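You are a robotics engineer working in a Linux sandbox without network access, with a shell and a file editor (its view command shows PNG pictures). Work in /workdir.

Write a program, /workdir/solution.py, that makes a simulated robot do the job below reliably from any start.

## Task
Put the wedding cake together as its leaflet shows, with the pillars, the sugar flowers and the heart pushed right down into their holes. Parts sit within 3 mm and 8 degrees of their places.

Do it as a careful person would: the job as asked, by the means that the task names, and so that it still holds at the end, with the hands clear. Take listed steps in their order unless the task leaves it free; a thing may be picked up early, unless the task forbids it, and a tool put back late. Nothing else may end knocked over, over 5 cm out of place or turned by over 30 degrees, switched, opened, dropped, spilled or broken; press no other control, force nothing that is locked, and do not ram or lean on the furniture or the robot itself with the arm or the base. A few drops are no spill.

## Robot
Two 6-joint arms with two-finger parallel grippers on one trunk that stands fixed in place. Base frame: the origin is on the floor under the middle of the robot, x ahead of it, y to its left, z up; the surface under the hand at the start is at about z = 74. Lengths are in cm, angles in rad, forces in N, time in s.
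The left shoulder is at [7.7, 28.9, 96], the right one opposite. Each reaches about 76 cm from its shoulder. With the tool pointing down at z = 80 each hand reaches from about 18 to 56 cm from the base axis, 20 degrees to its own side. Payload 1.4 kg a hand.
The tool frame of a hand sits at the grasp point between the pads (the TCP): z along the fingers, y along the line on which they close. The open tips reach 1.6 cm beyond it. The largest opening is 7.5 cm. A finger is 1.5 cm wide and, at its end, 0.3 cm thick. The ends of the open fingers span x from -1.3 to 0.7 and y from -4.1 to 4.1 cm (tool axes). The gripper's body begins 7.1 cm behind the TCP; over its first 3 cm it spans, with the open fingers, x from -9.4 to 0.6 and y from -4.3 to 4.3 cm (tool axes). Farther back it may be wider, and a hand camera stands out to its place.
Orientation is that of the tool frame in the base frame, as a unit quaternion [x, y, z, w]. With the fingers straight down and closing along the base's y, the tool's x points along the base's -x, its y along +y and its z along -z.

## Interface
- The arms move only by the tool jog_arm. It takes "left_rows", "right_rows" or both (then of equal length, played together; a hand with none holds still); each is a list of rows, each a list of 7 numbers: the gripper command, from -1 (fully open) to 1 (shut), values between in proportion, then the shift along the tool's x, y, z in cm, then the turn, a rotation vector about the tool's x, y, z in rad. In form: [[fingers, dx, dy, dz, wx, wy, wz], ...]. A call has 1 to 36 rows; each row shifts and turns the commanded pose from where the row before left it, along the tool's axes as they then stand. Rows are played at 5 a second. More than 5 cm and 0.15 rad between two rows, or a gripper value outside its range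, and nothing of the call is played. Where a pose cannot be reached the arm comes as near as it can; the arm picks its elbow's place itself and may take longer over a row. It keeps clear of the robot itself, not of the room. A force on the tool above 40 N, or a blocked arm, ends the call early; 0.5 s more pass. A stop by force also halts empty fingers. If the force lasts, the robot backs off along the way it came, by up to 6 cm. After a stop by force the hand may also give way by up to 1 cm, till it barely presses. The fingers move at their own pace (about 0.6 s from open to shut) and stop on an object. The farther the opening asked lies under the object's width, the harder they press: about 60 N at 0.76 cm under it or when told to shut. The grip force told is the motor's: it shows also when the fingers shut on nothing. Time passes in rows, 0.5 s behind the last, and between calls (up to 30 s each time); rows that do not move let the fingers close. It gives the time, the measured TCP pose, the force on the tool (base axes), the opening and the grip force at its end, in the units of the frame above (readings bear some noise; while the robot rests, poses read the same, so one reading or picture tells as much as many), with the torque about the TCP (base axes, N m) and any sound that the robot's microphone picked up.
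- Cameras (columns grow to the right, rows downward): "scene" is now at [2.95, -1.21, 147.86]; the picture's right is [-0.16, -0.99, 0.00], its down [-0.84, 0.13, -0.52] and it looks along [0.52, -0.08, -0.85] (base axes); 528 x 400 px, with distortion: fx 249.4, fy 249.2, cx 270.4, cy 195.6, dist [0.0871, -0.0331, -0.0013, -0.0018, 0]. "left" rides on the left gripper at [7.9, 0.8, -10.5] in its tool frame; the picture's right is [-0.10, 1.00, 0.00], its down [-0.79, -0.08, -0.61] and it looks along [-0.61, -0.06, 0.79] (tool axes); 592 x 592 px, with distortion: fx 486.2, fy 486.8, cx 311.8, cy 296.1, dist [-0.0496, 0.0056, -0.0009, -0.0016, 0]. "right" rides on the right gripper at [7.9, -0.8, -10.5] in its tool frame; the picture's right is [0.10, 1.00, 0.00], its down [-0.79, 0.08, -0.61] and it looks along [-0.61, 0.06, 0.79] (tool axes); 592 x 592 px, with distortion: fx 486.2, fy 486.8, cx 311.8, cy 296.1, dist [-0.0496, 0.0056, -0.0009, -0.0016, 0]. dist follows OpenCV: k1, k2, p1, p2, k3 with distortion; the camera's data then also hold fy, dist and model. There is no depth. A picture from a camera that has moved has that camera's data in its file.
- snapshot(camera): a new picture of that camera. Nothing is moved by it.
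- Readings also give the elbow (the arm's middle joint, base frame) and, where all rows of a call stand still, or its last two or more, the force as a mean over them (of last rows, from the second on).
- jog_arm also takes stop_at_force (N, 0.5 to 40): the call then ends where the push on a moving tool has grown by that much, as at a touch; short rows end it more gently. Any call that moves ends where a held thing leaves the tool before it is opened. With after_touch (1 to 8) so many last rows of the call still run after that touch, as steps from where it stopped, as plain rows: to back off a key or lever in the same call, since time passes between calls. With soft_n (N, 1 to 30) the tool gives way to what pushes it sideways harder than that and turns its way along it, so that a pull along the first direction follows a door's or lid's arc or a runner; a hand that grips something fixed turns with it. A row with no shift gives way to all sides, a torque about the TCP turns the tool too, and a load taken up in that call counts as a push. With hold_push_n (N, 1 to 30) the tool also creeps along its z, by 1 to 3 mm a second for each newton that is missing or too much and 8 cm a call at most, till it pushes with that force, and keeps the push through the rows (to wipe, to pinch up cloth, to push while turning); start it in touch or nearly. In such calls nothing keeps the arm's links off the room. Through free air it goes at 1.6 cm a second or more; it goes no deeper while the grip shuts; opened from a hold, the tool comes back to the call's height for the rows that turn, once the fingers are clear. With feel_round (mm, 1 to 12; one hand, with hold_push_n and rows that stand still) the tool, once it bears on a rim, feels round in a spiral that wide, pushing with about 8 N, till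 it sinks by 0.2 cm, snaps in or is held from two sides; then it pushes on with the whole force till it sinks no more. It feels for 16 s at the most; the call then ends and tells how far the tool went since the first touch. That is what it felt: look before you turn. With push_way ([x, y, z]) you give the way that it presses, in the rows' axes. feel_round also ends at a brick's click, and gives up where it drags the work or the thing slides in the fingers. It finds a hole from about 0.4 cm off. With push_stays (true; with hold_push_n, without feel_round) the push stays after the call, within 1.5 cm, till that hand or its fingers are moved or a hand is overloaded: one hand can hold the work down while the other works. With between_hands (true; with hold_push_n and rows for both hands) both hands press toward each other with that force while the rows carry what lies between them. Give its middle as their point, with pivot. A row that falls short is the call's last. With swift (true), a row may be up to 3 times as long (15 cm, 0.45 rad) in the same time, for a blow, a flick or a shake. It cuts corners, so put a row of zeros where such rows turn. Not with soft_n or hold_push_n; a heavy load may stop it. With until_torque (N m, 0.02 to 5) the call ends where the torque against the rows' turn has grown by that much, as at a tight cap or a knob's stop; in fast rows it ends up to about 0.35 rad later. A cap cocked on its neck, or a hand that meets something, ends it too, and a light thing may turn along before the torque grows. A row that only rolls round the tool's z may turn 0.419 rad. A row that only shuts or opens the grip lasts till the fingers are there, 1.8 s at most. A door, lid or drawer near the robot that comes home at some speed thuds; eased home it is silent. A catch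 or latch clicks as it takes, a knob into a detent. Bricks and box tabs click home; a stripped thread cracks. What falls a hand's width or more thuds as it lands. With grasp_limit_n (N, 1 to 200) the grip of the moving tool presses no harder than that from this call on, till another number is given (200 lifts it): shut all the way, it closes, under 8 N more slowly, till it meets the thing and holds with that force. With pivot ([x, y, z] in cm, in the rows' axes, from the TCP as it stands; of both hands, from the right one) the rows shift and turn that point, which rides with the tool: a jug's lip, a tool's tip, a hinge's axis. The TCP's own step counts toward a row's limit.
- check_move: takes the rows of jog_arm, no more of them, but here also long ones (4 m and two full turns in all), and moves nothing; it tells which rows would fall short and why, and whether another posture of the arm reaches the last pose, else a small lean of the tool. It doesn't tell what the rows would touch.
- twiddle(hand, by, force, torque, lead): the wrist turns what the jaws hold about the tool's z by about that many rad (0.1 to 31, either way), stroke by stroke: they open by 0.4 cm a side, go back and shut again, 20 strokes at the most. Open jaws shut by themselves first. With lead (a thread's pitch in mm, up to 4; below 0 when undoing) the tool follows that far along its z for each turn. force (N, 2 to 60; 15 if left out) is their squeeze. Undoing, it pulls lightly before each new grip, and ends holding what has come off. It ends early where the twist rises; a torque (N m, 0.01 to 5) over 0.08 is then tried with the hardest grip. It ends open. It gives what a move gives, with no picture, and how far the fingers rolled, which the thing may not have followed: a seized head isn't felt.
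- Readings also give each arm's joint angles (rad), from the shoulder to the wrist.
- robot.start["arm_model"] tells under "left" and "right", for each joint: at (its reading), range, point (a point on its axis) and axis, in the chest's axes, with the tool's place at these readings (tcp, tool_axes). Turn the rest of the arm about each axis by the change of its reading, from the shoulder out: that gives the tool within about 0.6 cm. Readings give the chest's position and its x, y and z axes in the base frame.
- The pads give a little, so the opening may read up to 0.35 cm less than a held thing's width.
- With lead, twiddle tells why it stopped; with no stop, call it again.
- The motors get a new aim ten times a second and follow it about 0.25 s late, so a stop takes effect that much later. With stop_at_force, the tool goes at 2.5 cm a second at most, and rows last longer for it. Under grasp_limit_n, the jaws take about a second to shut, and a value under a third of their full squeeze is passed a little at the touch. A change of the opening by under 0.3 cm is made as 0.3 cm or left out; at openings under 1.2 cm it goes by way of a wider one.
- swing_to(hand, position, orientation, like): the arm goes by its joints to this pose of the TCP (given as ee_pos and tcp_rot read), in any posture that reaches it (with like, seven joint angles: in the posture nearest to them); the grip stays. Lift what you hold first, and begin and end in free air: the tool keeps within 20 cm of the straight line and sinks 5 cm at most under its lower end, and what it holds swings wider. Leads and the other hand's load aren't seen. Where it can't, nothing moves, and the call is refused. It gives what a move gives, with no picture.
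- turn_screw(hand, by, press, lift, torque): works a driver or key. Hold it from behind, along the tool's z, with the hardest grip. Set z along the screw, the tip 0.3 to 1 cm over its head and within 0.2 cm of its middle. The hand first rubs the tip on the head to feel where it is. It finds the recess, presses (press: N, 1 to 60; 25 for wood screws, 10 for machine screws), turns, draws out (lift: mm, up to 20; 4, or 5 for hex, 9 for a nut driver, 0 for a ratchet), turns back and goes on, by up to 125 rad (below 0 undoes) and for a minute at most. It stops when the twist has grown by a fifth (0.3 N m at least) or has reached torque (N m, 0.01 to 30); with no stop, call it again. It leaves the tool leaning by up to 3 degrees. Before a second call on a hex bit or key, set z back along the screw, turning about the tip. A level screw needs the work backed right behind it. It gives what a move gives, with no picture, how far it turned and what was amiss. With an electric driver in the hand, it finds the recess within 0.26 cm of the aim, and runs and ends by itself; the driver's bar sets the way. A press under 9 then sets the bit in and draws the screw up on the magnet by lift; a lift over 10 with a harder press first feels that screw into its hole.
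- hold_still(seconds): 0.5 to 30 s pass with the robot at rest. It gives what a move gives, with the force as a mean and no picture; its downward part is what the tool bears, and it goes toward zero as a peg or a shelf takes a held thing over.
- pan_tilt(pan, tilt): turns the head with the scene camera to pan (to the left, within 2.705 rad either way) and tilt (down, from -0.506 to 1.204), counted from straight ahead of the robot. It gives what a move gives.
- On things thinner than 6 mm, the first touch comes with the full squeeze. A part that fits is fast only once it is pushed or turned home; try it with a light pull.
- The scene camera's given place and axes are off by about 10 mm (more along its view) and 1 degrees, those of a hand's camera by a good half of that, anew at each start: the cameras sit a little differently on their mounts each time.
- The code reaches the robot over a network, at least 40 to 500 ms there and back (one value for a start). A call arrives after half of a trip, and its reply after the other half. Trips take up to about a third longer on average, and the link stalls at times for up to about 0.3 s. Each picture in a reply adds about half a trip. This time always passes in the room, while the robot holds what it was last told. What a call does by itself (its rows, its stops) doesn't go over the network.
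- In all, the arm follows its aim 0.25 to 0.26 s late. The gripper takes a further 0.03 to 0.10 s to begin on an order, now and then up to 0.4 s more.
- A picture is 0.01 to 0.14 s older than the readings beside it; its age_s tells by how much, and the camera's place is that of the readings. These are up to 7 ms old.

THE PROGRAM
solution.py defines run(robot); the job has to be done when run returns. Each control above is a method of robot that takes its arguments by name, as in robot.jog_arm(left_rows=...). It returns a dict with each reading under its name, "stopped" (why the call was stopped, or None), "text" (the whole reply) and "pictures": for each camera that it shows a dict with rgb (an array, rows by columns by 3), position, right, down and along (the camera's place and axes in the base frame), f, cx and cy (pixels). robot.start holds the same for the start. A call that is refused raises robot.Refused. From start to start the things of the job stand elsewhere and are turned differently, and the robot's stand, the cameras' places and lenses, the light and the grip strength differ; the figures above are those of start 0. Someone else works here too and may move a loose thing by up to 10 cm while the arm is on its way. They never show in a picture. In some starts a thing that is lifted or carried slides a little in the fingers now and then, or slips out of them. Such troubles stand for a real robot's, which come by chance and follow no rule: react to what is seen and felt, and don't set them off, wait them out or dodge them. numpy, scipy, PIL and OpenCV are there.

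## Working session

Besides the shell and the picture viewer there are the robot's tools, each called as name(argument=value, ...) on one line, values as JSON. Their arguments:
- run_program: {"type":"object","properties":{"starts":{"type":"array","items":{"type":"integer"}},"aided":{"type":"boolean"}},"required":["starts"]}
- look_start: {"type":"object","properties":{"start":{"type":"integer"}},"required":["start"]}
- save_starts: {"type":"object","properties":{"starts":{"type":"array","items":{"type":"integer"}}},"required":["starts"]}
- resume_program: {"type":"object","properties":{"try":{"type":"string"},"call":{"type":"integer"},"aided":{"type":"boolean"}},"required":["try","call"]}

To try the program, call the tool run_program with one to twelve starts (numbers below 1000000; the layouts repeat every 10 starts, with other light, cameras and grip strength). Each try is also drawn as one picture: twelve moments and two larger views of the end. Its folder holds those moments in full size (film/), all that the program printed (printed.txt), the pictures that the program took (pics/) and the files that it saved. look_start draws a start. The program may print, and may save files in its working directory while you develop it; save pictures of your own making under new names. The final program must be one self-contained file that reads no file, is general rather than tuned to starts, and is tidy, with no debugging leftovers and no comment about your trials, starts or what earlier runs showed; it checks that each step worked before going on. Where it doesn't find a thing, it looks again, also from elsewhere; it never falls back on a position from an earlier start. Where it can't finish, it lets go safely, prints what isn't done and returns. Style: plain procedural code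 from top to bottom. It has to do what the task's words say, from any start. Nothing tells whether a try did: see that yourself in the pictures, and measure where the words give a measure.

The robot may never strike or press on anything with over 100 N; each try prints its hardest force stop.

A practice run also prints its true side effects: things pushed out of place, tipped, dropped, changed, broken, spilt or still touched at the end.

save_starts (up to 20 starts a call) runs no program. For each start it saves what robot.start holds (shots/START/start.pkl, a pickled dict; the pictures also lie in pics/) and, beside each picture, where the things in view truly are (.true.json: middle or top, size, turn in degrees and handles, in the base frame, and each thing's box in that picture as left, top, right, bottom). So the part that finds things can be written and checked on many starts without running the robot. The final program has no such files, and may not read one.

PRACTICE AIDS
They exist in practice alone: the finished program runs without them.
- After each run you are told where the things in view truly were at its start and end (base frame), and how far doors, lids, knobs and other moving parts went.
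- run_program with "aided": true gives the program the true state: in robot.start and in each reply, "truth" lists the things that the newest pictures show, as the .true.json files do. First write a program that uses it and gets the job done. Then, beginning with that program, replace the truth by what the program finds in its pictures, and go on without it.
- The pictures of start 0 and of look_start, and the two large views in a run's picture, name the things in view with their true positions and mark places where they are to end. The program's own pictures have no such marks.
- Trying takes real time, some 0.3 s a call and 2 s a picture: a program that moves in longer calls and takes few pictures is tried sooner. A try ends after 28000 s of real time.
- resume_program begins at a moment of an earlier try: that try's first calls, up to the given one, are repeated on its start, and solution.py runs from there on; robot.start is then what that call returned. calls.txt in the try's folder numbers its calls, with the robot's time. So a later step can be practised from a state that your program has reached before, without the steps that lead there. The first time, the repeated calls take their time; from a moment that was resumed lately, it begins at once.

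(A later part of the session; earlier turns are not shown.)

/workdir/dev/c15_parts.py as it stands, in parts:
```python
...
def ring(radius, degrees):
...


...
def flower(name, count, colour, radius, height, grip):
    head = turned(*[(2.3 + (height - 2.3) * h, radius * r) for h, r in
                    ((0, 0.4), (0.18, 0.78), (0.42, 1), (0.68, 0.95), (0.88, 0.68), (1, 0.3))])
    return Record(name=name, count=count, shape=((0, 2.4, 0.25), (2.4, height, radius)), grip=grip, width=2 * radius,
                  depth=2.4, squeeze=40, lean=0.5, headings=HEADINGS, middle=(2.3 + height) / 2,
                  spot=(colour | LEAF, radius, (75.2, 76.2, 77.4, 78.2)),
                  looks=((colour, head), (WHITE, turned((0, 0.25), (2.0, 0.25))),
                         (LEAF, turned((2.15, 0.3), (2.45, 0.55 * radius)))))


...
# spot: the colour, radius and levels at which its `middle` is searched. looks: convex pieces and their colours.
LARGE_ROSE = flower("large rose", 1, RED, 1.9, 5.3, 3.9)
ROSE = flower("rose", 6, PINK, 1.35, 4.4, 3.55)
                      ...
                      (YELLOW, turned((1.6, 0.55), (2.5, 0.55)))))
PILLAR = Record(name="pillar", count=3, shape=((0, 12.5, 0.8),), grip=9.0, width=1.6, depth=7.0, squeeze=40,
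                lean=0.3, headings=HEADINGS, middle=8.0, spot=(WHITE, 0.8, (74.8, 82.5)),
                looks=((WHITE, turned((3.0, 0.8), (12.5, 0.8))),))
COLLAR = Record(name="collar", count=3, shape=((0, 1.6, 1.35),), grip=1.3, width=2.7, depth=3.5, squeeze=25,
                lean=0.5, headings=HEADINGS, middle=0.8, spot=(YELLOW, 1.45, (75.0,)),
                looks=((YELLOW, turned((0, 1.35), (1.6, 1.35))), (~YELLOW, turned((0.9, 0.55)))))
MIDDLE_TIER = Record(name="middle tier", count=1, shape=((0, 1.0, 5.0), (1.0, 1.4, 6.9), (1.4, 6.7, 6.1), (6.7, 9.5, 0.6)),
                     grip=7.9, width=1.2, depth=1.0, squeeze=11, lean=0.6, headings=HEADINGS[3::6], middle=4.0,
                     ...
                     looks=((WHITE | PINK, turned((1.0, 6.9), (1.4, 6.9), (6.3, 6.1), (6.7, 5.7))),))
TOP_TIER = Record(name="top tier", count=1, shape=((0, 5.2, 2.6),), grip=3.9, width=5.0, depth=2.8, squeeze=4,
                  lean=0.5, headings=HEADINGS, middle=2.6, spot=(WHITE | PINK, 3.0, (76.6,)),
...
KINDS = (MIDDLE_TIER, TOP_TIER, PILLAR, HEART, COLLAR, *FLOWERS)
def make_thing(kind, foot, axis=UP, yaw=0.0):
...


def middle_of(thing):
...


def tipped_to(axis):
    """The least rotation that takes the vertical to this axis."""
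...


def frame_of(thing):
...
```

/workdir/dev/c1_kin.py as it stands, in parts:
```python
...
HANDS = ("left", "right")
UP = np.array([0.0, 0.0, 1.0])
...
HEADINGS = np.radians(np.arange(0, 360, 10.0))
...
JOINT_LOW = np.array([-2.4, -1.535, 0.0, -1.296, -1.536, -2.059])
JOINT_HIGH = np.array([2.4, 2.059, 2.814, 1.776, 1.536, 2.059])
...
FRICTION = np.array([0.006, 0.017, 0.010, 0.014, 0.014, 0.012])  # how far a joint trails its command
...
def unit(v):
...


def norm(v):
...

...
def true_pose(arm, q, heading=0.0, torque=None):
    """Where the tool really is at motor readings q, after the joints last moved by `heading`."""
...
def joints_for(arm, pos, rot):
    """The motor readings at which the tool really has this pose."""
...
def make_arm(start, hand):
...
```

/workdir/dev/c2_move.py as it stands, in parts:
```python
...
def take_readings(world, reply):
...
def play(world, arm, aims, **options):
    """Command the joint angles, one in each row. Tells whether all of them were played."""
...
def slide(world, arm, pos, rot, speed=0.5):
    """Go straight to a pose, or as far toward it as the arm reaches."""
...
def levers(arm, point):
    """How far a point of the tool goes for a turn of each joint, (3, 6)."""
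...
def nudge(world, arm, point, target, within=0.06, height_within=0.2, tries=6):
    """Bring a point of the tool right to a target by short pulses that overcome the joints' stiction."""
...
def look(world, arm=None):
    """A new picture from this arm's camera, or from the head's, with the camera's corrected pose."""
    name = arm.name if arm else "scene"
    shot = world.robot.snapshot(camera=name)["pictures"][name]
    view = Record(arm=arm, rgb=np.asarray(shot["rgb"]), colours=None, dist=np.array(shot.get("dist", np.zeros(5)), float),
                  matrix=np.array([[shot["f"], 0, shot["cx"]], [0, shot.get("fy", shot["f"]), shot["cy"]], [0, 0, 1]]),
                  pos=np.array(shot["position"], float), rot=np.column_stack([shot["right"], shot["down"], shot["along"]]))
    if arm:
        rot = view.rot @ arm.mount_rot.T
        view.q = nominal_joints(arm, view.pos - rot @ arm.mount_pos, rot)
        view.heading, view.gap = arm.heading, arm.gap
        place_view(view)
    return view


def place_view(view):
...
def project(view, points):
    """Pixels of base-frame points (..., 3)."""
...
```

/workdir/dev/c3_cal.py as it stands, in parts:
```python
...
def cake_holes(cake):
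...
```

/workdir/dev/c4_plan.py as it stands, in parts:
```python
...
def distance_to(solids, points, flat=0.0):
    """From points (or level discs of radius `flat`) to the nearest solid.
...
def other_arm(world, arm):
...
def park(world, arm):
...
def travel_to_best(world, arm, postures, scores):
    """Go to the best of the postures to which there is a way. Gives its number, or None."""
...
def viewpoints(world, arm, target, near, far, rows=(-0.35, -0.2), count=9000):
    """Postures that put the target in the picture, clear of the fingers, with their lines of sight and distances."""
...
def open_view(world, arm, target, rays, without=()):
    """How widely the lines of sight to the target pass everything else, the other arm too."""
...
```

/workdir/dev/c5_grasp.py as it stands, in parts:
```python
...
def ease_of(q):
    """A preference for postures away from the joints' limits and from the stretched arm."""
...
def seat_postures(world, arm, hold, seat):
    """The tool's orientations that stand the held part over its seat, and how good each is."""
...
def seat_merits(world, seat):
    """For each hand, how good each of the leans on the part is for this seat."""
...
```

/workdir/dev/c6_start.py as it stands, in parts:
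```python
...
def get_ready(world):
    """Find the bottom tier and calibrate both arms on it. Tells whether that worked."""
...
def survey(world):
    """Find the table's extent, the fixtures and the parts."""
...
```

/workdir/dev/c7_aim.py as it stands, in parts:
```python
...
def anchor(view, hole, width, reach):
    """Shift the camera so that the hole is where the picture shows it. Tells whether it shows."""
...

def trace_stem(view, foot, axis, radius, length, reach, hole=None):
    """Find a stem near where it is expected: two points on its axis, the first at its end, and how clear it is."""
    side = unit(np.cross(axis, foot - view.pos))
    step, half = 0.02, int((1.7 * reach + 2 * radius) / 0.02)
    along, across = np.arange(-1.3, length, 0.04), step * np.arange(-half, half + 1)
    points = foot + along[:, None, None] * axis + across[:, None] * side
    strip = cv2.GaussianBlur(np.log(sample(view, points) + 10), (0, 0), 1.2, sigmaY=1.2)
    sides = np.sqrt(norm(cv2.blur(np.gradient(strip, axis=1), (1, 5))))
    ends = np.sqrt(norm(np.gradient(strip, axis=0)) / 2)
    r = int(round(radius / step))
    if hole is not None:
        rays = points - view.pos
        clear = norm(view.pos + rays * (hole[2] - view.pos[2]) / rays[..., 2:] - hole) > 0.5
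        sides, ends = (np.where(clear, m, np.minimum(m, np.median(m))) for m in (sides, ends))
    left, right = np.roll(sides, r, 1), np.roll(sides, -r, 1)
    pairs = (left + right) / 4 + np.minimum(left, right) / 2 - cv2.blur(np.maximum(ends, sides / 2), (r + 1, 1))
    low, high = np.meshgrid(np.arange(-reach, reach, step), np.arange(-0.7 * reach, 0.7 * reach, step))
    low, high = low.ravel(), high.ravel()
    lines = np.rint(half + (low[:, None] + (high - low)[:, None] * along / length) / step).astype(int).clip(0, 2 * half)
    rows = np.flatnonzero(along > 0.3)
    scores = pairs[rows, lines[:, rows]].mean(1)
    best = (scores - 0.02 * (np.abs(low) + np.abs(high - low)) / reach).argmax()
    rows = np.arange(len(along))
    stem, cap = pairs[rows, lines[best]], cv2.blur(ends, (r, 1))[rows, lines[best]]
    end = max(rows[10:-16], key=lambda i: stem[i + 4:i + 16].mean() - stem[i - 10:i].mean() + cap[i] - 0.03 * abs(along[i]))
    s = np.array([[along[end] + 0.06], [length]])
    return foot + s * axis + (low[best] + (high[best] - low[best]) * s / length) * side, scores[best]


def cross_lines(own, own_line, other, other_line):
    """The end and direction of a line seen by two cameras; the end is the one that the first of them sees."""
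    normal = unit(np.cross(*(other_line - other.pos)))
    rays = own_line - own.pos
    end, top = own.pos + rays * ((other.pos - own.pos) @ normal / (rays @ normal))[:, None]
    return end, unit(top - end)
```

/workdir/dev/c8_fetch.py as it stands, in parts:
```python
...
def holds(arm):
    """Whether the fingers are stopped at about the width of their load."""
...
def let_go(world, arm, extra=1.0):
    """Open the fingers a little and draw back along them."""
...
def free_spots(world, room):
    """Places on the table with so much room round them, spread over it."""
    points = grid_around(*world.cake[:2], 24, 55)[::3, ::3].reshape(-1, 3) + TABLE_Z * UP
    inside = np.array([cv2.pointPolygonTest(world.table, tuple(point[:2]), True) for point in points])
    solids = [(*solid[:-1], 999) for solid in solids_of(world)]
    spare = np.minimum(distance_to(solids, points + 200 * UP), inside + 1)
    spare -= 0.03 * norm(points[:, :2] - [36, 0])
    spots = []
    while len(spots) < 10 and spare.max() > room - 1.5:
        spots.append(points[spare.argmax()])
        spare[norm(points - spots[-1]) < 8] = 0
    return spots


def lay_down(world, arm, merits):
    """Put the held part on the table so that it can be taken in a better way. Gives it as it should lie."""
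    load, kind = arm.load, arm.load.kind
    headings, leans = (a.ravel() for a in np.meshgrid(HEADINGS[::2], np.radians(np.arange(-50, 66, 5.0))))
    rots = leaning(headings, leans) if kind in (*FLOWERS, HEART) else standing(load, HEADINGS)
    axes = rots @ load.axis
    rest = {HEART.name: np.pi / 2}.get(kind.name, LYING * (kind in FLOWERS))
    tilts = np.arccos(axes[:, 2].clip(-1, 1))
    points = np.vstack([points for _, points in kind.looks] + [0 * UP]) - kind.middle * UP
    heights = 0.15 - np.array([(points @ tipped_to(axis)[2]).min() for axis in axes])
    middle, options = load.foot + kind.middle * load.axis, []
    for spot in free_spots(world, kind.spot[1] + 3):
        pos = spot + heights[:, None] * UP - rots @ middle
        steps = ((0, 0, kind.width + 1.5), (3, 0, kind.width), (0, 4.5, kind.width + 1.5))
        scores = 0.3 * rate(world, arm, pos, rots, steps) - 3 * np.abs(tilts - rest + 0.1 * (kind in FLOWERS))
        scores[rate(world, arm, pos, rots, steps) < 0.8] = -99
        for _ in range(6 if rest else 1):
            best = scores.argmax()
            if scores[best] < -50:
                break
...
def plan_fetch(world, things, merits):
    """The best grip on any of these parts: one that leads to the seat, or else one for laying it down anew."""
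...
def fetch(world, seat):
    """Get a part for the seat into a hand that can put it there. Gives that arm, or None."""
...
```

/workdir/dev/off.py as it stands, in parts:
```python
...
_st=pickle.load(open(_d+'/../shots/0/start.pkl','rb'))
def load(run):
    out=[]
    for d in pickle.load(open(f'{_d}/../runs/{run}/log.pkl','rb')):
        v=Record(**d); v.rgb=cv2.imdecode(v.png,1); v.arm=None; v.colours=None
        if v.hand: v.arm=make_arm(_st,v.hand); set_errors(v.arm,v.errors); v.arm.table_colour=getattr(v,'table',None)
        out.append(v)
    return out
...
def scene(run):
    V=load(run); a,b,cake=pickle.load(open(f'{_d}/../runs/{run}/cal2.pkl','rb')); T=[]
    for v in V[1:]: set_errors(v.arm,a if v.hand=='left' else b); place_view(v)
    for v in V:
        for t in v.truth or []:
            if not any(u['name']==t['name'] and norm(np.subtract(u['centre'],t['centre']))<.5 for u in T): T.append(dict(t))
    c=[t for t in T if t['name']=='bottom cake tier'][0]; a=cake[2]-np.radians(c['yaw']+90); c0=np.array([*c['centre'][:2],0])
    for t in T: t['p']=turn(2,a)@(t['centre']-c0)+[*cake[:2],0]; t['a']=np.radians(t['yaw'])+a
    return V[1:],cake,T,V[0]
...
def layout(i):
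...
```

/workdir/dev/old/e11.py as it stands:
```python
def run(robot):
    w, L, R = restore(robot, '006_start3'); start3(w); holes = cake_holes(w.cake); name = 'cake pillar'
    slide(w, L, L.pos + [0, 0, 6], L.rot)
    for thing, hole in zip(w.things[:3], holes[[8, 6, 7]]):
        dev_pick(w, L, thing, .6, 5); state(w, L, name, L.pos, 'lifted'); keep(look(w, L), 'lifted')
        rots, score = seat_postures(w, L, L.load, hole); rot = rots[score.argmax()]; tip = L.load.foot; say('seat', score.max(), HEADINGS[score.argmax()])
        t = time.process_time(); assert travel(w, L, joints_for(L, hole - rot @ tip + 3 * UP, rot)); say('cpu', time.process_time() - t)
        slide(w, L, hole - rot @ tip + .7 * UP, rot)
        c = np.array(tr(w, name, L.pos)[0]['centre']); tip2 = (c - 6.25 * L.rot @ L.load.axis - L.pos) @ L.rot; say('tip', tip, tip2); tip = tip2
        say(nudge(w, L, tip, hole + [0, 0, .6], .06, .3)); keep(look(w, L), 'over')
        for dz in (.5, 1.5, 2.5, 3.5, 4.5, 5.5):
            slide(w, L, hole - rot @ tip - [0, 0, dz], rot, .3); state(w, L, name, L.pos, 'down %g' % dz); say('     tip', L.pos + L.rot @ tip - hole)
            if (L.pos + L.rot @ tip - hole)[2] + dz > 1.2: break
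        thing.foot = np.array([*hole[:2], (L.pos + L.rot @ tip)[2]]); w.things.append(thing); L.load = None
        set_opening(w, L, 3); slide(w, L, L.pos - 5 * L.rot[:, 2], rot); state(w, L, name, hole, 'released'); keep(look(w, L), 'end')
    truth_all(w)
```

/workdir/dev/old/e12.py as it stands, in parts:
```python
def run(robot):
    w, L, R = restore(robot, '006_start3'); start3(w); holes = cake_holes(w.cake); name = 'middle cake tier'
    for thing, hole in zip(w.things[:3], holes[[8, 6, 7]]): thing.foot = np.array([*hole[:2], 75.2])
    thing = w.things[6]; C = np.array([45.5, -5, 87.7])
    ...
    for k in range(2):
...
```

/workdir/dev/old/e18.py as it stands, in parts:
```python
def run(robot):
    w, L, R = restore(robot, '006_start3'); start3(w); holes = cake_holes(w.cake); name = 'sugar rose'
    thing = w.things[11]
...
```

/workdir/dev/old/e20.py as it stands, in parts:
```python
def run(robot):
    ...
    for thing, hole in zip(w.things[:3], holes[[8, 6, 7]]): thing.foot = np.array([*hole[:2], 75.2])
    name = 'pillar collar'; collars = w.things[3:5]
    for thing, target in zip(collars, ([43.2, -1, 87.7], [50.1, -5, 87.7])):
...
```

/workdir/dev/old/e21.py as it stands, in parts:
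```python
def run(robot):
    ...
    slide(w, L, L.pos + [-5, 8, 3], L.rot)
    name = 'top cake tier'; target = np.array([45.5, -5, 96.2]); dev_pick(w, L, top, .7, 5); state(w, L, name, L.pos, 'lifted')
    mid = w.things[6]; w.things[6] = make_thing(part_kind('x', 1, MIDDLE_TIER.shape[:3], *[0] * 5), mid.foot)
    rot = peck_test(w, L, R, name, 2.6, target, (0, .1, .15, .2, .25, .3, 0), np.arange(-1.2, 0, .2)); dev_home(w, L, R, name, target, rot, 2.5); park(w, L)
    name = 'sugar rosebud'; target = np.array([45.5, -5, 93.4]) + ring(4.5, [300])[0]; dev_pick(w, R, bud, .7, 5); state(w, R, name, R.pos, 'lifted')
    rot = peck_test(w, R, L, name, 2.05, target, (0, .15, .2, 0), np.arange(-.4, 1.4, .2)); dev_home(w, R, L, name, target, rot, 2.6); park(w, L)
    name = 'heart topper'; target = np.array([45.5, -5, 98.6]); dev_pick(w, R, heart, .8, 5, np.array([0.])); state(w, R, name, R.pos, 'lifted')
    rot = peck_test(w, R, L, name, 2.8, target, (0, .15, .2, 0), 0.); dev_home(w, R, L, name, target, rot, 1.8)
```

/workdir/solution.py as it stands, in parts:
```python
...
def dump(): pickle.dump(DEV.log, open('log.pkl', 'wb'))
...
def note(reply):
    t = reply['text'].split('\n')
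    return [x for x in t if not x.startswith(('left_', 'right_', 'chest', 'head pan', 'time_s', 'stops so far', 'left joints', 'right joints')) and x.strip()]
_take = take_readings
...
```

```bash
cd /workdir; grep -h "m [0-9] \[" runs/029_start3/log.txt runs/028_start3/log.txt runs/027_start3/log.txt | cut -c1-190 | sed -n '1,4p;20,23p'
cat > dev/c85_seat.py <<'E'


# ---------------------------------------------------------------- putting a stem or a pillar into its hole

HOVER = 1.1


def tip_of(arm):
    return arm.pos + arm.rot @ arm.load.foot


def come_over(world, arm, seat, height):
    """Bring the held part upright over its seat. Tells whether it got there."""
    rots, scores = seat_postures(world, arm, arm.load, seat)
    park(world, other_arm(world, arm))
    best = travel_to_best(world, arm, joints_for(arm, seat.point + 2.2 * UP - rots @ arm.load.foot, rots), scores)
    say('  over', best is not None and (scores[best], np.degrees(seat.headings[best])), 't', world.reply['time_s'])  #D
    if best is None or not holds(arm):
        return False
    slide(world, arm, seat.point + height * UP - rots[best] @ arm.load.foot, rots[best], 0.3)
    return True


def watch(world, arm, target, known, without=(), steepness=0.45):
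    """Bring the other hand's camera to where it best adds to what is known of a place."""
    watcher = other_arm(world, arm)
    watcher.grip = -1.0
    q, rays, distances = viewpoints(world, watcher, target, 18, 34)
    doubt = np.einsum("ni,ij,nj->n", rays, known, rays) ** -0.5
    scores = 6 * np.minimum(open_view(world, watcher, target, rays, without), 0.45) - 0.07 * distances + 0.5 * ease_of(q) \
        - 3 * np.abs(rays[:, 2] + steepness) - np.log(doubt / doubt.min(initial=9))
    best = travel_to_best(world, watcher, q, scores)
    say('  watch', best is not None and (rays[best], distances[best], scores[best]), 't', world.reply['time_s'])  #D
    return best is not None


def blur(load, by):
    """The load's place has become less sure by so much."""
    load.known = np.linalg.inv(np.linalg.inv(load.known) + by ** 2 * np.eye(3))


def learn(arm, ways, amounts, errors):
    """Take in that the load's foot lies by these amounts farther along these directions than was thought."""
    ways = np.array(ways) / np.array(errors)[:, None]
    arm.load.known = arm.load.known + ways.T @ ways
    arm.load.foot = arm.load.foot + np.linalg.solve(arm.load.known, ways.T @ (np.array(amounts) / errors)) @ arm.rot


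def sight_stem(world, arm, eye, seat, reach):
    """Measure the held stem against its hole in one picture. Tells whether both showed."""
    load, view = arm.load, look(world, eye)
    radius, length = load.kind.stem
    foot, axis = tip_of(arm), arm.rot @ load.axis
    anchored = view.pos[2] > seat.point[2] + 2.5 and anchor(view, seat.point, seat.width, 1.0)
    (end, top), clarity = trace_stem(view, foot, axis, radius, length, reach, seat.point, seat.width)
    keep(view, 'stem', line=(end, top), guess=(foot, axis), hole=seat.point, radius=radius, length=length, reach=reach, width=seat.width)  #D
    if clarity > 0.02 and (anchored or reach > 0.9):
        ray = unit(end - view.pos)
        side = unit(np.cross(top - end, ray))
        ways = np.array([side, np.cross(ray, side)])
        learn(arm, ways, ways @ (end - foot), (0.03, 0.07) if anchored else (0.25, 0.3))
        load.axis = unit(axis - 0.8 * side * (side @ axis)) @ arm.rot
    say('    sight', eye.name[0], anchored, clarity, 'moved', end - foot, 'tip', tip_of(arm) - seat.point, 'axis', arm.rot @ load.axis)  #D
    return anchored and clarity > 0.02


def sinking_way(arm):
    """Where the load's foot goes for each cm that it rises when only the shoulder turns."""
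    lever = levers(arm, arm.load.foot)[:, 1]
    return lever / lever[2]


def sink(world, arm, depth):
    """Lower the load by the shoulder alone, so that the other joints stay as they are."""
    step = -depth / levers(arm, arm.load.foot)[2, 1]
    shares = np.append(np.linspace(0, 1, int(abs(depth) / 0.55) + 3)[1:], 1)
    steps = np.append(step * shares + FRICTION[1] * np.sign(step), step)
    play(world, arm, arm.q + steps[:, None] * np.eye(6)[1])


def stand_up(world, arm, point):
    """Turn the load upright with its foot at this point."""
    rot = tipped_to(arm.rot @ arm.load.axis).T @ arm.rot
    slide(world, arm, point - rot @ arm.load.foot, rot, 0.25)
    blur(arm.load, 0.15)


def aim_stem(world, arm, seat, aside, reach):
    """Hold the stem just above its hole, by both hands' cameras."""
    load, watcher = arm.load, other_arm(world, arm)
    for step in range(6):
        for moves in range(3):
            if not moves:
                sight_stem(world, arm, arm, seat, reach)
            if moves or not world.watching:
                world.watching = watch(world, arm, seat.point + 0.5 * UP, load.known)
            if world.watching:
                sight_stem(world, arm, watcher, seat, reach)
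            if np.linalg.eigvalsh(load.known)[0] > 0.1 ** -2 or step > 1:
                break
        reach, height = 0.5, tip_of(arm)[2] - seat.point[2]
        goal = seat.point + aside + sinking_way(arm) * np.clip(height, HOVER - 0.3, HOVER + 0.3)
        say('   aim', step, 'miss', tip_of(arm) - goal, 'doubt', np.linalg.eigvalsh(load.known)[0] ** -.5)  #D
        if step < 2 and (arm.rot @ load.axis)[2] < np.cos(0.06):
            stand_up(world, arm, goal)
        elif norm(tip_of(arm) - goal) < 0.3 * load.kind.capture + 0.03:
            break
        else:
            nudge(world, arm, load.foot, seat.point + aside + sinking_way(arm) * HOVER, 0.05, 0.25, 3)
            blur(load, 0.05)


def enter(world, arm, seat):
    """Get the held stem a little way into its hole. Tells whether it is in."""
    arm.load.known, world.watching = np.eye(3), False
    for attempt in range(8):
        aside = ring(arm.load.kind.capture * (attempt > 1) * 0.7 * attempt ** 0.5, [137.5 * attempt])[0]
        aim_stem(world, arm, seat, aside, 0.5 if attempt else 1.0)
        sink(world, arm, tip_of(arm)[2] - seat.point[2] + 0.8)
        height = tip_of(arm)[2] - seat.point[2]
        say('  TAP', attempt, tip_of(arm) - seat.point, 'IN' if height < -0.38 else 'out', arm.gap, 't', world.reply['time_s'])  #D
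        if not holds(arm):
            return False
        if height < -0.38:
            return True
        sink(world, arm, height - HOVER)
        blur(arm.load, 0.2)
        world.watching = attempt % 2 == 0
    return False


def seat_stem(world, arm, seat):
    kind, watcher = seat.kind, other_arm(world, arm)
    if not come_over(world, arm, seat, 1.7) or not enter(world, arm, seat):
        return False
    thing = make_thing(kind, seat.point - kind.depth * UP)
    rot = arm.rot
    for share in (0.5, 1.0, 1.0 + 0.4 / kind.depth):
        slide(world, arm, seat.point - share * kind.depth * UP - rot @ arm.load.foot, rot, 0.15)
        keep(look(world, watcher), 'push'); say('  push', tip_of(arm) - thing.foot, arm.force, arm.gap, dev_truth(world, thing))  #D
    let_go(world, arm)
    keep(look(world, arm), 'left'); keep(look(world, watcher), 'left'); say('  left', dev_truth(world, thing))  #D
    thing.seat = seat
    world.things.append(thing)
    return True
E
cat > dev/c9_run.py <<'E'


# ---------------------------------------------------------------- the job

def make_seat(kind, point, width=0.6, headings=HEADINGS):
    return Record(kind=kind, point=point, width=width, headings=headings, done=False)


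def seats_of(world):
    """The places of all parts, in the leaflet's order and from far to near."""
    holes, middle = cake_holes(world.cake), np.array([*world.cake[:2], 0])
    seats = [make_seat(LARGE_ROSE, holes[9])]
    seats += [make_seat(PILLAR, hole, 1.7) for hole in holes[6:9]]
    seats += [make_seat(COLLAR, hole + 5.5 * UP, 1.05) for hole in holes[6:9]]
    seats += [make_seat(ROSE, hole) for hole in holes[[0, 5, 1, 4, 2, 3]]]
    return seats


def place(world, seat):
    arm = fetch(world, seat)
    return arm is not None and seat_stem(world, arm, seat)


def run(robot):
    world = Record(robot=robot, arms={hand: make_arm(robot.start, hand) for hand in HANDS}, things=[], fixtures={},
                   random=np.random.default_rng(0))
    take_readings(world, robot.start)
    get_ready(world)
    survey(world)
E
python3 - <<'E'
p='/workdir/dev/c7_aim.py'; s=open(p).read()
s=s[:s.index('def cross_lines')].rstrip()+'\n'
s=s.replace("length, reach, hole=None):","length, reach, hole, width):")
s=s.replace('''    if hole is not None:
        rays = points - view.pos
        clear = norm(view.pos + rays * (hole[2] - view.pos[2]) / rays[..., 2:] - hole) > 0.5
        sides, ends = (np.where(clear, m, np.minimum(m, np.median(m))) for m in (sides, ends))
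''','''    rays = points - view.pos
    clear = norm(view.pos + rays * (hole[2] - view.pos[2]) / rays[..., 2:] - hole) > width / 2 + 0.2
    sides, ends = (np.where(clear, m, np.minimum(m, np.median(m))) for m in (sides, ends))
''')
s=s.replace("s = np.array([[along[end] + 0.06], [length]])","slant = unit(foot - view.pos) @ axis\n    s = np.array([[along[end] + (radius - 0.13) * abs(slant) / np.sqrt(1 - slant ** 2)], [length]])")
open(p,'w').write(s)
p='/workdir/dev/c15_parts.py'; s=open(p).read()
s=s.replace("depth=2.4, squeeze=40,","depth=2.4, stem=(0.25, 1.4), capture=0.16, squeeze=40,")
s=s.replace("depth=7.0, squeeze=40,","depth=7.0, stem=(0.8, 3.5), capture=0.25, squeeze=40,")
open(p,'w').write(s)
E
cat > dev/x_dev.py <<'E'


import pickle, time, io
DEV = Record(log=[], f=None, truth=None, off=np.zeros(3), n=0, keep=True)
def say(*a):
    if DEV.f is None: DEV.f = open('log.txt', 'w')
    def fmt(x):
        if isinstance(x, float): return '%.2f' % x
        if isinstance(x, np.ndarray): return '[' + ' '.join(('%.2f' % v).replace('0.', '.', abs(v) < .995) for v in x.ravel()) + ']'
        if isinstance(x, (tuple, list)): return '(' + ' '.join(map(fmt, x)) + ')'
        if isinstance(x, dict): return ' '.join('%s:%s' % (k, fmt(v)) for k, v in x.items())
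        return str(x)
    print(*map(fmt, a), file=DEV.f, flush=True)
NAMES = {'middle tier': 'middle cake tier', 'top tier': 'top cake tier', 'pillar': 'cake pillar', 'collar': 'pillar collar', 'rose': 'sugar rose', 'large rose': 'large sugar rose', 'rosebud': 'sugar rosebud', 'heart': 'heart topper'}
def dev_thing(t): return t and (t.kind.name, t.foot.copy(), t.axis.copy(), float(t.yaw), float(t.quality))
def dev_truth(world, thing):
    if not thing or not DEV.truth: return ''
    c = thing.foot + thing.axis * thing.kind.shape[-1][1] / 2
    L = [t for t in DEV.truth if t['name'] == NAMES[thing.kind.name]]
    if not L: return 'T?'
    t = min(L, key=lambda t: norm(np.array(t['centre']) + DEV.off - c))
    return ('T', np.array(t['centre']) + DEV.off - c, 'tilt', t.get('tilt', 0), 'yaw', t.get('yaw'))
def keep(view, tag=None, **kw):
    d = {k: v for k, v in vars(view).items() if k not in ('arm', 'rgb', 'colours')}
    if DEV.keep: pickle.dump(dict(d, hand=view.arm.name if view.arm else None, errors=view.arm.errors if view.arm else None, table=getattr(view.arm, 'table_colour', None), tag=tag, step=DEV.n, truth=DEV.truth, off=DEV.off, png=cv2.imencode('.jpg', view.rgb[..., ::-1], [1, 97, cv2.IMWRITE_JPEG_SAMPLING_FACTOR, cv2.IMWRITE_JPEG_SAMPLING_FACTOR_444])[1], **kw), open('log.pkl', 'ab'))
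    return view
def note(reply):
    return [x for x in reply['text'].split('\n') if not x.startswith(('left_', 'right_', 'chest', 'head pan', 'time_s', 'stops so far', 'left joints', 'right joints')) and x.strip()]
class Spy:
    def __init__(s, robot): s.r, s.start, s.Refused, s.calls = robot, robot.start, robot.Refused, 0
    def __getattr__(s, name):
        def call(**k):
            r = getattr(s.r, name)(**k); s.calls += 1; DEV.truth = r.get('truth') or DEV.truth
            if name != 'snapshot' and (r['stopped'] or note(r)): say('!!', name, r['time_s'], str(r['stopped'])[:90], str(note(r))[:170])
            return r
        return call
class Pk(pickle.Pickler):
    def persistent_id(s, o): return o.name if any(o is k for k in KINDS) else None
class Un(pickle.Unpickler):
    def persistent_load(s, n): return next(k for k in KINDS if k.name == n)
def checkpoint(world, n):
    d = {k: v for k, v in vars(world).items() if k not in ('robot', 'reply')}
    Pk(open('w%s.pkl' % n, 'wb')).dump((d, DEV.off)); say('=== CHECKPOINT', n, 'call', world.robot.calls, 't', world.reply['time_s'], 'cpu', time.process_time())
def resume(robot, run, n, call=0):
    d, DEV.off = Un(open('/workdir/runs/%s/w%s.pkl' % (run, n), 'rb')).load(); w = Record(robot=Spy(robot), **d); w.robot.calls = call
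    take_readings(w, robot.start); return w
def fresh(robot):
    w = Record(robot=Spy(robot), arms={h: make_arm(robot.start, h) for h in HANDS}, things=[], fixtures={}, random=np.random.default_rng(0))
    take_readings(w, robot.start); say('ready', get_ready(w), w.cake, w.reply['time_s'])
    c = [t for t in DEV.truth or [] if t['name'] == 'bottom cake tier']
    if c: DEV.off = np.array([*(w.cake[:2] - c[0]['centre'][:2]), 0])
    survey(w)
    for t in w.things: say('  found', dev_thing(t))
    w.seats = seats_of(w); return w
def steps(w, which):
    for n in which:
        DEV.n = n; checkpoint(w, n); ok = place(w, w.seats[n]); say('RESULT', n, w.seats[n].kind.name, ok)
        if not ok: return
    checkpoint(w, n + 1)
E
cat > dev/z_end.py <<'E'
_run = run
def run(robot):
    import traceback
    try: _run(robot)
    except Exception: say('CRASH', traceback.format_exc()[-900:]); print('CRASH')
E
cat > dev/e30.py <<'E'
def run(robot):
    steps(fresh(robot), range(4))
E
python3 - <<'E'
p='/workdir/dev/off.py'; s=open(p).read()
s=s.replace("def load(run):\n    out=[]\n    for d in pickle.load(open(f'{_d}/../runs/{run}/log.pkl','rb')):\n        v=Record(**d); v.rgb=cv2.imdecode(v.png,1);",
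"""def records(run):
    f=open(f'{_d}/../runs/{run}/log.pkl','rb')
    while True:
        try: d=pickle.load(f)
        except EOFError: return
        yield from d if isinstance(d,list) else [d]
def load(run,tag=None,step=None):
    out=[]
    for d in records(run):
        if tag and d['tag'] not in tag.split() or step is not None and d['step'] not in np.atleast_1d(step): continue
        v=Record(**d); v.rgb=cv2.imdecode(v.png,1)
        if 'step' in d: v.rgb=np.ascontiguousarray(v.rgb[...,::-1])
        """).replace("         v.arm=None","        v.arm=None")
s+='''
def say(*a): pass
def th(d): return make_thing(next(k for k in KINDS if k.name==d[0]),d[1],d[2],d[3])
def crop(v,p,half=3.,size=240,im=None):
    """upright crop round a point"""
    c=project(v,p); u=project(v,p+.1*(UP-unit(p-v.pos)*unit(p-v.pos)[2]))-c; u=unit(u); r=np.array([-u[1],u[0]]); s=half*v.matrix[0,0]/((p-v.pos)@v.rot[:,2])/(size/2)
    M=np.column_stack([r*s,-u*s,c-r*s*size/2+u*s*size/2]); return cv2.warpAffine(v.rgb if im is None else im,M,(size,size),flags=cv2.INTER_LINEAR|cv2.WARP_INVERSE_MAP),cv2.invertAffineTransform(M)
def mark(im,M,v,pts,col,line=False):
    P=project(v,np.atleast_2d(pts))@M[:,:2].T+M[:,2]
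    if line: cv2.polylines(im,[np.int32(8*P)],False,col,1,cv2.LINE_AA,3)
    else:
        for p in P: cv2.circle(im,tuple(np.int32(8*p)),12,col,-1,cv2.LINE_AA,3)
def stems(V,size=200):
    out=[]
    for v in V:
        im,M=crop(v,v.hole+(1+v.radius)*UP,2+2*v.radius,size); mark(im,M,v,v.hole,(0,255,0)); mark(im,M,v,v.guess[0],(255,255,0)); mark(im,M,v,v.line,(255,0,0),True); cv2.putText(im,'%d%s'%(v.step,v.hand[0]),(2,12),0,.45,(0,0,255)); out.append(im)
    return out
def fits(V,size=200):
    out=[]
    for v in V:
        t=th(v.thing); im,M=crop(v,middle_of(t),2.5+t.kind.spot[1]*1.2+2*(t.kind is PILLAR),size)
        for c,p in t.kind.looks: cv2.polylines(im,[cv2.convexHull(np.int32(8*(project(v,t.foot+p@frame_of(t).T)@M[:,:2].T+M[:,2])))],True,(0,255,255),1,cv2.LINE_AA,3)
        cv2.putText(im,'%d%s %s %.2f'%(v.step,v.hand[0],v.tag,v.thing[4]),(2,12),0,.45,(255,255,0)); out.append(im)
    return out
'''
open(p,'w').write(s)
E
dev/o <<'E'
import time
for i in (2,4):
    w=layout(i); w.reply={'time_s':0}; w.table=cv2.convexHull(np.float32([[w.cake[0]+a,w.cake[1]+b] for a in (-22,25) for b in (-60,60)]))
    S=seats_of(w); t0=time.time(); m=seat_merits(w,S[0]); print(m,time.time()-t0)
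    p=plan_fetch(w,[t for t in w.things if t.kind is LARGE_ROSE],m); print(p.score,p.direct,p.arm.name,time.time()-t0); print(free_spots(w,4.4))
E
./mk dev/e30.py
```

```text
{'left': array([-9.26,  2.07,  2.18,  2.04,  1.9 ,  1.76,  1.62,  1.26]), 'right': array([1.93, 2.07, 2.17, 2.03, 1.89, 1.75, 1.61, 1.13])} 0.32939672470092773
4.372412818484009 True right 0.3992347717285156
[array([32.93, 13.47, 74.  ]), array([31.73, 33.87, 74.  ]), array([60.53, 45.87, 74.  ]), array([52.13, 45.87, 74.  ]), array([62.93,  5.07, 74.  ]), array([29.33, 20.67, 74.  ]), array([64.13, -3.33, 74.  ]), array([40.13, 17.07, 74.  ]), array([ 34.13, -57.33,  74.  ]), array([29.33, 42.27, 74.  ])]
{'left': array([-9.26, -9.12,  1.95,  2.04,  1.9 ,  1.76,  1.59,  1.23]), 'right': array([-9.26, -9.12, -9.02,  2.04,  1.9 ,  1.75,  1.61,  1.25])} 0.1952362060546875
3.0534659623576834 True right 0.21485161781311035
[array([72.69, 15.49, 74.  ]), array([72.69, 31.09, 74.  ]), array([49.89, 52.69, 74.  ]), array([73.89, 52.69, 74.  ]), array([58.29, 52.69, 74.  ]), array([42.69, 37.09, 74.  ]), array([75.09, -6.11, 74.  ]), array([75.09,  7.09, 74.  ]), array([76.29, 22.69, 74.  ]), array([ 42.69, -52.91,  74.  ])]
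grep: runs/029_start3/log.txt: No such file or directory
```

```bash
cd /workdir; python3 - <<'E'
p='/workdir/dev/c8_fetch.py'; s=open(p).read()
a=s.index("    spare = np.minimum(distance_to(solids, points + 200"); b=s.index("def lay_down")
s=s[:a]+'''    spare = np.minimum(distance_to(solids, points + 200 * UP), inside - 1) - room
    scores = np.where(spare > 0, np.minimum(spare, 2.5) - 0.1 * norm(points[:, :2] - [32, 0]), -99)
    spots = []
    while len(spots) < 10 and scores.max() > -99:
        spots.append(points[scores.argmax()])
        scores[norm(points - spots[-1]) < 7] = -99
    return spots


'''+s[b:]
s=s.replace("free_spots(world, kind.spot[1] + 3)","free_spots(world, kind.spot[1] + 1.8)")
open(p,'w').write(s)
E
./mk dev/e30.py
```

```text
(no output)
```

run_program(starts=[32], aided=true)

```text
start 32: the program ran to its end; ended at 96 s after 55 calls; force stops 0; side effects: none; picture: runs/033_start32/film.png
truly, at the start (base frame, cm): bottom cake tier middle [45.5, -5.0, 78.1], turned -90.0 degrees; middle cake tier middle [54.3, 17.5, 78.7], turned -75.0 degrees; top cake tier middle [39.0, 44.4, 76.6], turned -39.0 degrees; cake pillar middle [44.7, 33.6, 80.7], turned -94.0 degrees; pillar collar middle [28.5, 3.5, 74.8], turned -63.0 degrees; cake pillar middle [50.7, 33.1, 80.7], turned -94.0 degrees; pillar collar middle [27.7, -13.3, 74.8], turned -153.0 degrees; cake pillar middle [56.7, 32.7, 80.7], turned -94.0 degrees; pillar collar middle [37.6, 23.7, 74.8], turned -106.0 degrees; sugar rose middle [28.5, -42.4, 76.2], turned -42.0 degrees; sugar rose middle [51.3, -49.3, 76.2], turned 26.0 degrees; sugar rose middle [29.4, -50.6, 76.1], turned -25.0 degrees; sugar rose middle [26.7, -19.2, 76.2], turned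 -113.0 degrees; sugar rose middle [43.6, -55.1, 75.3], turned -152.0 degrees; sugar rose middle [43.8, -49.7, 76.2], turned 21.0 degrees; sugar rosebud middle [27.0, -37.7, 76.0], turned 91.0 degrees
truly, at the end (base frame, cm): bottom cake tier middle [45.5, -5.0, 78.1], turned -90.0 degrees; middle cake tier middle [54.3, 17.5, 78.7], turned -75.0 degrees; top cake tier middle [39.0, 44.4, 76.6], turned -39.0 degrees; cake pillar middle [44.7, 33.6, 80.7], turned -94.0 degrees; pillar collar middle [28.5, 3.5, 74.8], turned -63.0 degrees; cake pillar middle [50.7, 33.1, 80.7], turned -94.0 degrees; pillar collar middle [27.7, -13.3, 74.8], turned -153.0 degrees; cake pillar middle [56.7, 32.7, 80.7], turned -94.0 degrees; pillar collar middle [37.6, 23.7, 74.8], turned -106.0 degrees; sugar rose middle [28.5, -42.4, 76.2], turned -42.0 degrees; sugar rose middle [29.4, -50.6, 76.1], turned -25.0 degrees; sugar rosebud middle [27.0, -37.7, 76.0], turned 91.0 degrees; sugar rosebud middle [27.1, -30.2, 76.0], turned -90.0 degrees; large sugar rose middle [49.4, -22.4, 76.6], turned 134.0 degrees; flower holder middle [39.0, -32.5, 75.6], turned -90.0 degrees; pillar holder middle [50.7, 33.1, 75.7], turned -94.0 degrees
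CRASH
```

```bash
cd /workdir; cat runs/033_start32/log.txt; cat > dev/lg <<'E'
#!/bin/bash
# newest log (or of run $1), optional grep pattern $2
cd /workdir; d=$(ls -d runs/${1:-}* | tail -1); grep -E "${2:-.}" $d/log.txt | cut -c1-${W:-200}
E
chmod +x dev/lg
```

```text
CRASH _ready(w), w.cake, w.reply['time_s'])
                                   ~~~^^^^^^^^^^^^^^^^^^^^^^^^^^^^^^^^^^^^^^^^^^^^^^^^^^
  File "solution.py", line 1570, in say
    print(*map(fmt, a), file=DEV.f, flush=True)
    ~~~~~^^^^^^^^^^^^^^^^^^^^^^^^^^^^^^^^^^^^^^
  File "solution.py", line 1566, in fmt
    if isinstance(x, np.ndarray): return '[' + ' '.join(('%.2f' % v).replace('0.', '.', abs(v) < .995) for v in x.ravel()) + ']'
                                               ~~~~~~~~^^^^^^^^^^^^^^^^^^^^^^^^^^^^^^^^^^^^^^^^^^^^^^^^^^^^^^^^^^^^^^^^^^^
  File "solution.py", line 1566, in <genexpr>
    if isinstance(x, np.ndarray): return '[' + ' '.join(('%.2f' % v).replace('0.', '.', abs(v) < .995) for v in x.ravel()) + ']'
                                                        ~~~~~~~~~~~~~~~~~~~~^^^^^^^^^^^^^^^^^^^^^^^^^^
TypeError: 'numpy.bool' object cannot be interpreted as an integer
```

```bash
cd /workdir; sed -i "s/replace('0.', '.', abs(v) < .995)/replace('0.', '.', int(abs(v) < .995))/" dev/x_dev.py
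cat > dev/mock.py <<'E'
# kinematic stand-in for the robot: no pictures, perfect parts
class Mock:
    class Refused(Exception): pass
    calls=0
    def hold_still(s,seconds): return None
def mock(w):
    g=globals(); w.robot=Mock(); w.reply={'time_s':0.}; w.table=cv2.convexHull(np.float32([[w.cake[0]+a,w.cake[1]+b] for a in (-22,25) for b in (-60,60)]))
    for a in w.arms.values(): a.aim=a.q; a.force=np.zeros(3)
    def play(world,arm,aims,**k):
        assert np.isfinite(aims).all(), 'nan aim'
        world.reply['time_s']+=.2*len(aims)+.8; arm.q=arm.aim=np.clip(aims[-1],JOINT_LOW,JOINT_HIGH); arm.pos,arm.rot=true_pose(arm,arm.q)
        arm.gap=(1-arm.grip)*3.75 if arm.grip<1 else world.width; return True
    def look(world,arm):
        world.reply['time_s']+=.5; v=Record(arm=arm,q=arm.q,heading=0.,gap=arm.gap,rgb=np.zeros((592,592,3),np.uint8),colours=None,dist=np.zeros(5),matrix=np.array([[486,0,311.],[0,486,296],[0,0,1]])); place_view(v); return v
    def fit_thing(world,t,views,reach): t.quality=.8; world.width=t.kind.width; return t
    def trace_stem(view,foot,axis,*a): return np.array([foot,foot+axis]),.1
    def find_again(*a): raise Exception('find_again')
    g.update(play=play,look=look,fit_thing=fit_thing,match=lambda *a:(np.zeros(3),.8,1.),anchor=lambda *a:True,trace_stem=trace_stem,keep=lambda v,*a,**k:v,find_again=find_again,take_readings=lambda *a:None)
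    return w
E
sed -i 's/^def say(\*a): pass/DEV.f=sys.stdout/' dev/off.py
dev/o <<'E' | head -70 | cut -c1-220
exec(open('dev/mock.py').read())
w=mock(layout(4)); S=seats_of(w)
for s in S[:1]: print(place(w,s))
E
```

```text
FETCH large rose [57.09 .89 82.20] left:[-9.30 -9.10 1.90 2.00 1.90 1.80 1.60 1.20] right:[-9.30 -9.10 -9.00 2.00 1.90 1.80 1.60 1.20]
  inspect right (large rose [37.03 -43.92 74.81] [-.04 .96 .28] 0.00 0.80) was [36.88 -40.27 75.88] 
  plan 3.05 True right t 16.30
  last look [.00 .00 .00] 0.80 1.00
  last look [.00 .00 .00] 0.80 1.00
  at grip [-.00 .00 -.00] [.00 .00 .00]
  lifted gap 3.80 lean 1.22 pinch [-.15 .00 1.00] 
  over (2.19 30.00) t 32.80
    sight r False 0.10 moved [.00 .00 .00] tip [-.00 -.00 1.70] axis [.00 .00 1.00]
  watch ([.08 -.88 -.47] 24.35 1.22) t 41.10
    sight l True 0.10 moved [.00 .00 .00] tip [-.00 -.00 1.70] axis [.00 .00 1.00]
  watch ([.64 -.61 -.46] 29.66 0.54) t 46.80
    sight l True 0.10 moved [.00 .00 .00] tip [-.00 -.00 1.70] axis [.00 .00 1.00]
   aim 0 miss [-.24 -.15 .30] doubt 0.07
    sight r False 0.10 moved [.00 .00 .00] tip [.18 .10 1.10] axis [-.01 -.00 1.00]
    sight l True 0.10 moved [.00 .00 .00] tip [.18 .10 1.10] axis [-.01 -.00 1.00]
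   aim 1 miss [-.02 -.02 .00] doubt 0.08
  TAP 0 [-.19 -.15 -.79] IN 3.80 t 51.90
  push [-.00 -.00 1.20] [.00 .00 .00] 3.80 
  push [-.00 -.00 -.00] [.00 .00 .00] 3.80 
  push [-.00 -.00 -.40] [.00 .00 .00] 3.80 
  left 
True
```

```bash
cd /workdir; ./mk dev/e30.py
```

```text
(no output)
```

run_program(starts=[32], aided=true)

```text
start 32: the program ran to its end; ended at 624 s after 425 calls; force stops 0; side effects: cake pillar1 is still touched; picture: runs/034_start32/film.png
truly, at the start (base frame, cm): bottom cake tier middle [45.5, -5.0, 78.1], turned -90.0 degrees; middle cake tier middle [54.3, 17.5, 78.7], turned -75.0 degrees; top cake tier middle [39.0, 44.4, 76.6], turned -39.0 degrees; cake pillar middle [44.7, 33.6, 80.7], turned -94.0 degrees; pillar collar middle [28.5, 3.5, 74.8], turned -63.0 degrees; cake pillar middle [50.7, 33.1, 80.7], turned -94.0 degrees; pillar collar middle [27.7, -13.3, 74.8], turned -153.0 degrees; cake pillar middle [56.7, 32.7, 80.7], turned -94.0 degrees; pillar collar middle [37.6, 23.7, 74.8], turned -106.0 degrees; sugar rose middle [28.5, -42.4, 76.2], turned -42.0 degrees; sugar rose middle [51.3, -49.3, 76.2], turned 26.0 degrees; sugar rose middle [29.4, -50.6, 76.1], turned -25.0 degrees; sugar rose middle [26.7, -19.2, 76.2], turned -113.0 degrees; sugar rose middle [43.6, -55.1, 75.3], turned -152.0 degrees; sugar rose middle [43.8, -49.7, 76.2], turned 21.0 degrees; sugar rosebud middle [27.0, -37.7, 76.0], turned 91.0 degrees
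truly, at the end (base frame, cm): bottom cake tier middle [45.5, -5.0, 78.1], turned -90.0 degrees; middle cake tier middle [54.3, 17.5, 78.7], turned -75.0 degrees; cake pillar middle [50.1, -5.0, 81.4], turned -124.0 degrees; pillar collar middle [28.5, 3.5, 74.8], turned -63.0 degrees; cake pillar middle [50.7, 33.1, 80.7], turned -94.0 degrees; pillar collar middle [27.7, -13.3, 74.8], turned -153.0 degrees; pillar collar middle [37.6, 23.7, 74.8], turned -106.0 degrees; sugar rose middle [28.5, -42.4, 76.2], turned -42.0 degrees; sugar rose middle [51.3, -49.3, 76.2], turned 26.0 degrees; sugar rose middle [29.4, -50.6, 76.1], turned -25.0 degrees; sugar rose middle [26.7, -19.2, 76.2], turned -113.0 degrees; sugar rose middle [43.6, -55.1, 75.3], turned -152.0 degrees; sugar rose middle [43.8, -49.7, 76.2], turned 21.0 degrees; sugar rosebud middle [27.0, -37.7, 76.0], turned 91.0 degrees; sugar rosebud middle [49.7, -30.9, 76.0], turned -165.0 degrees; sugar rosebud middle [27.1, -30.2, 76.0], turned -90.0 degrees
```

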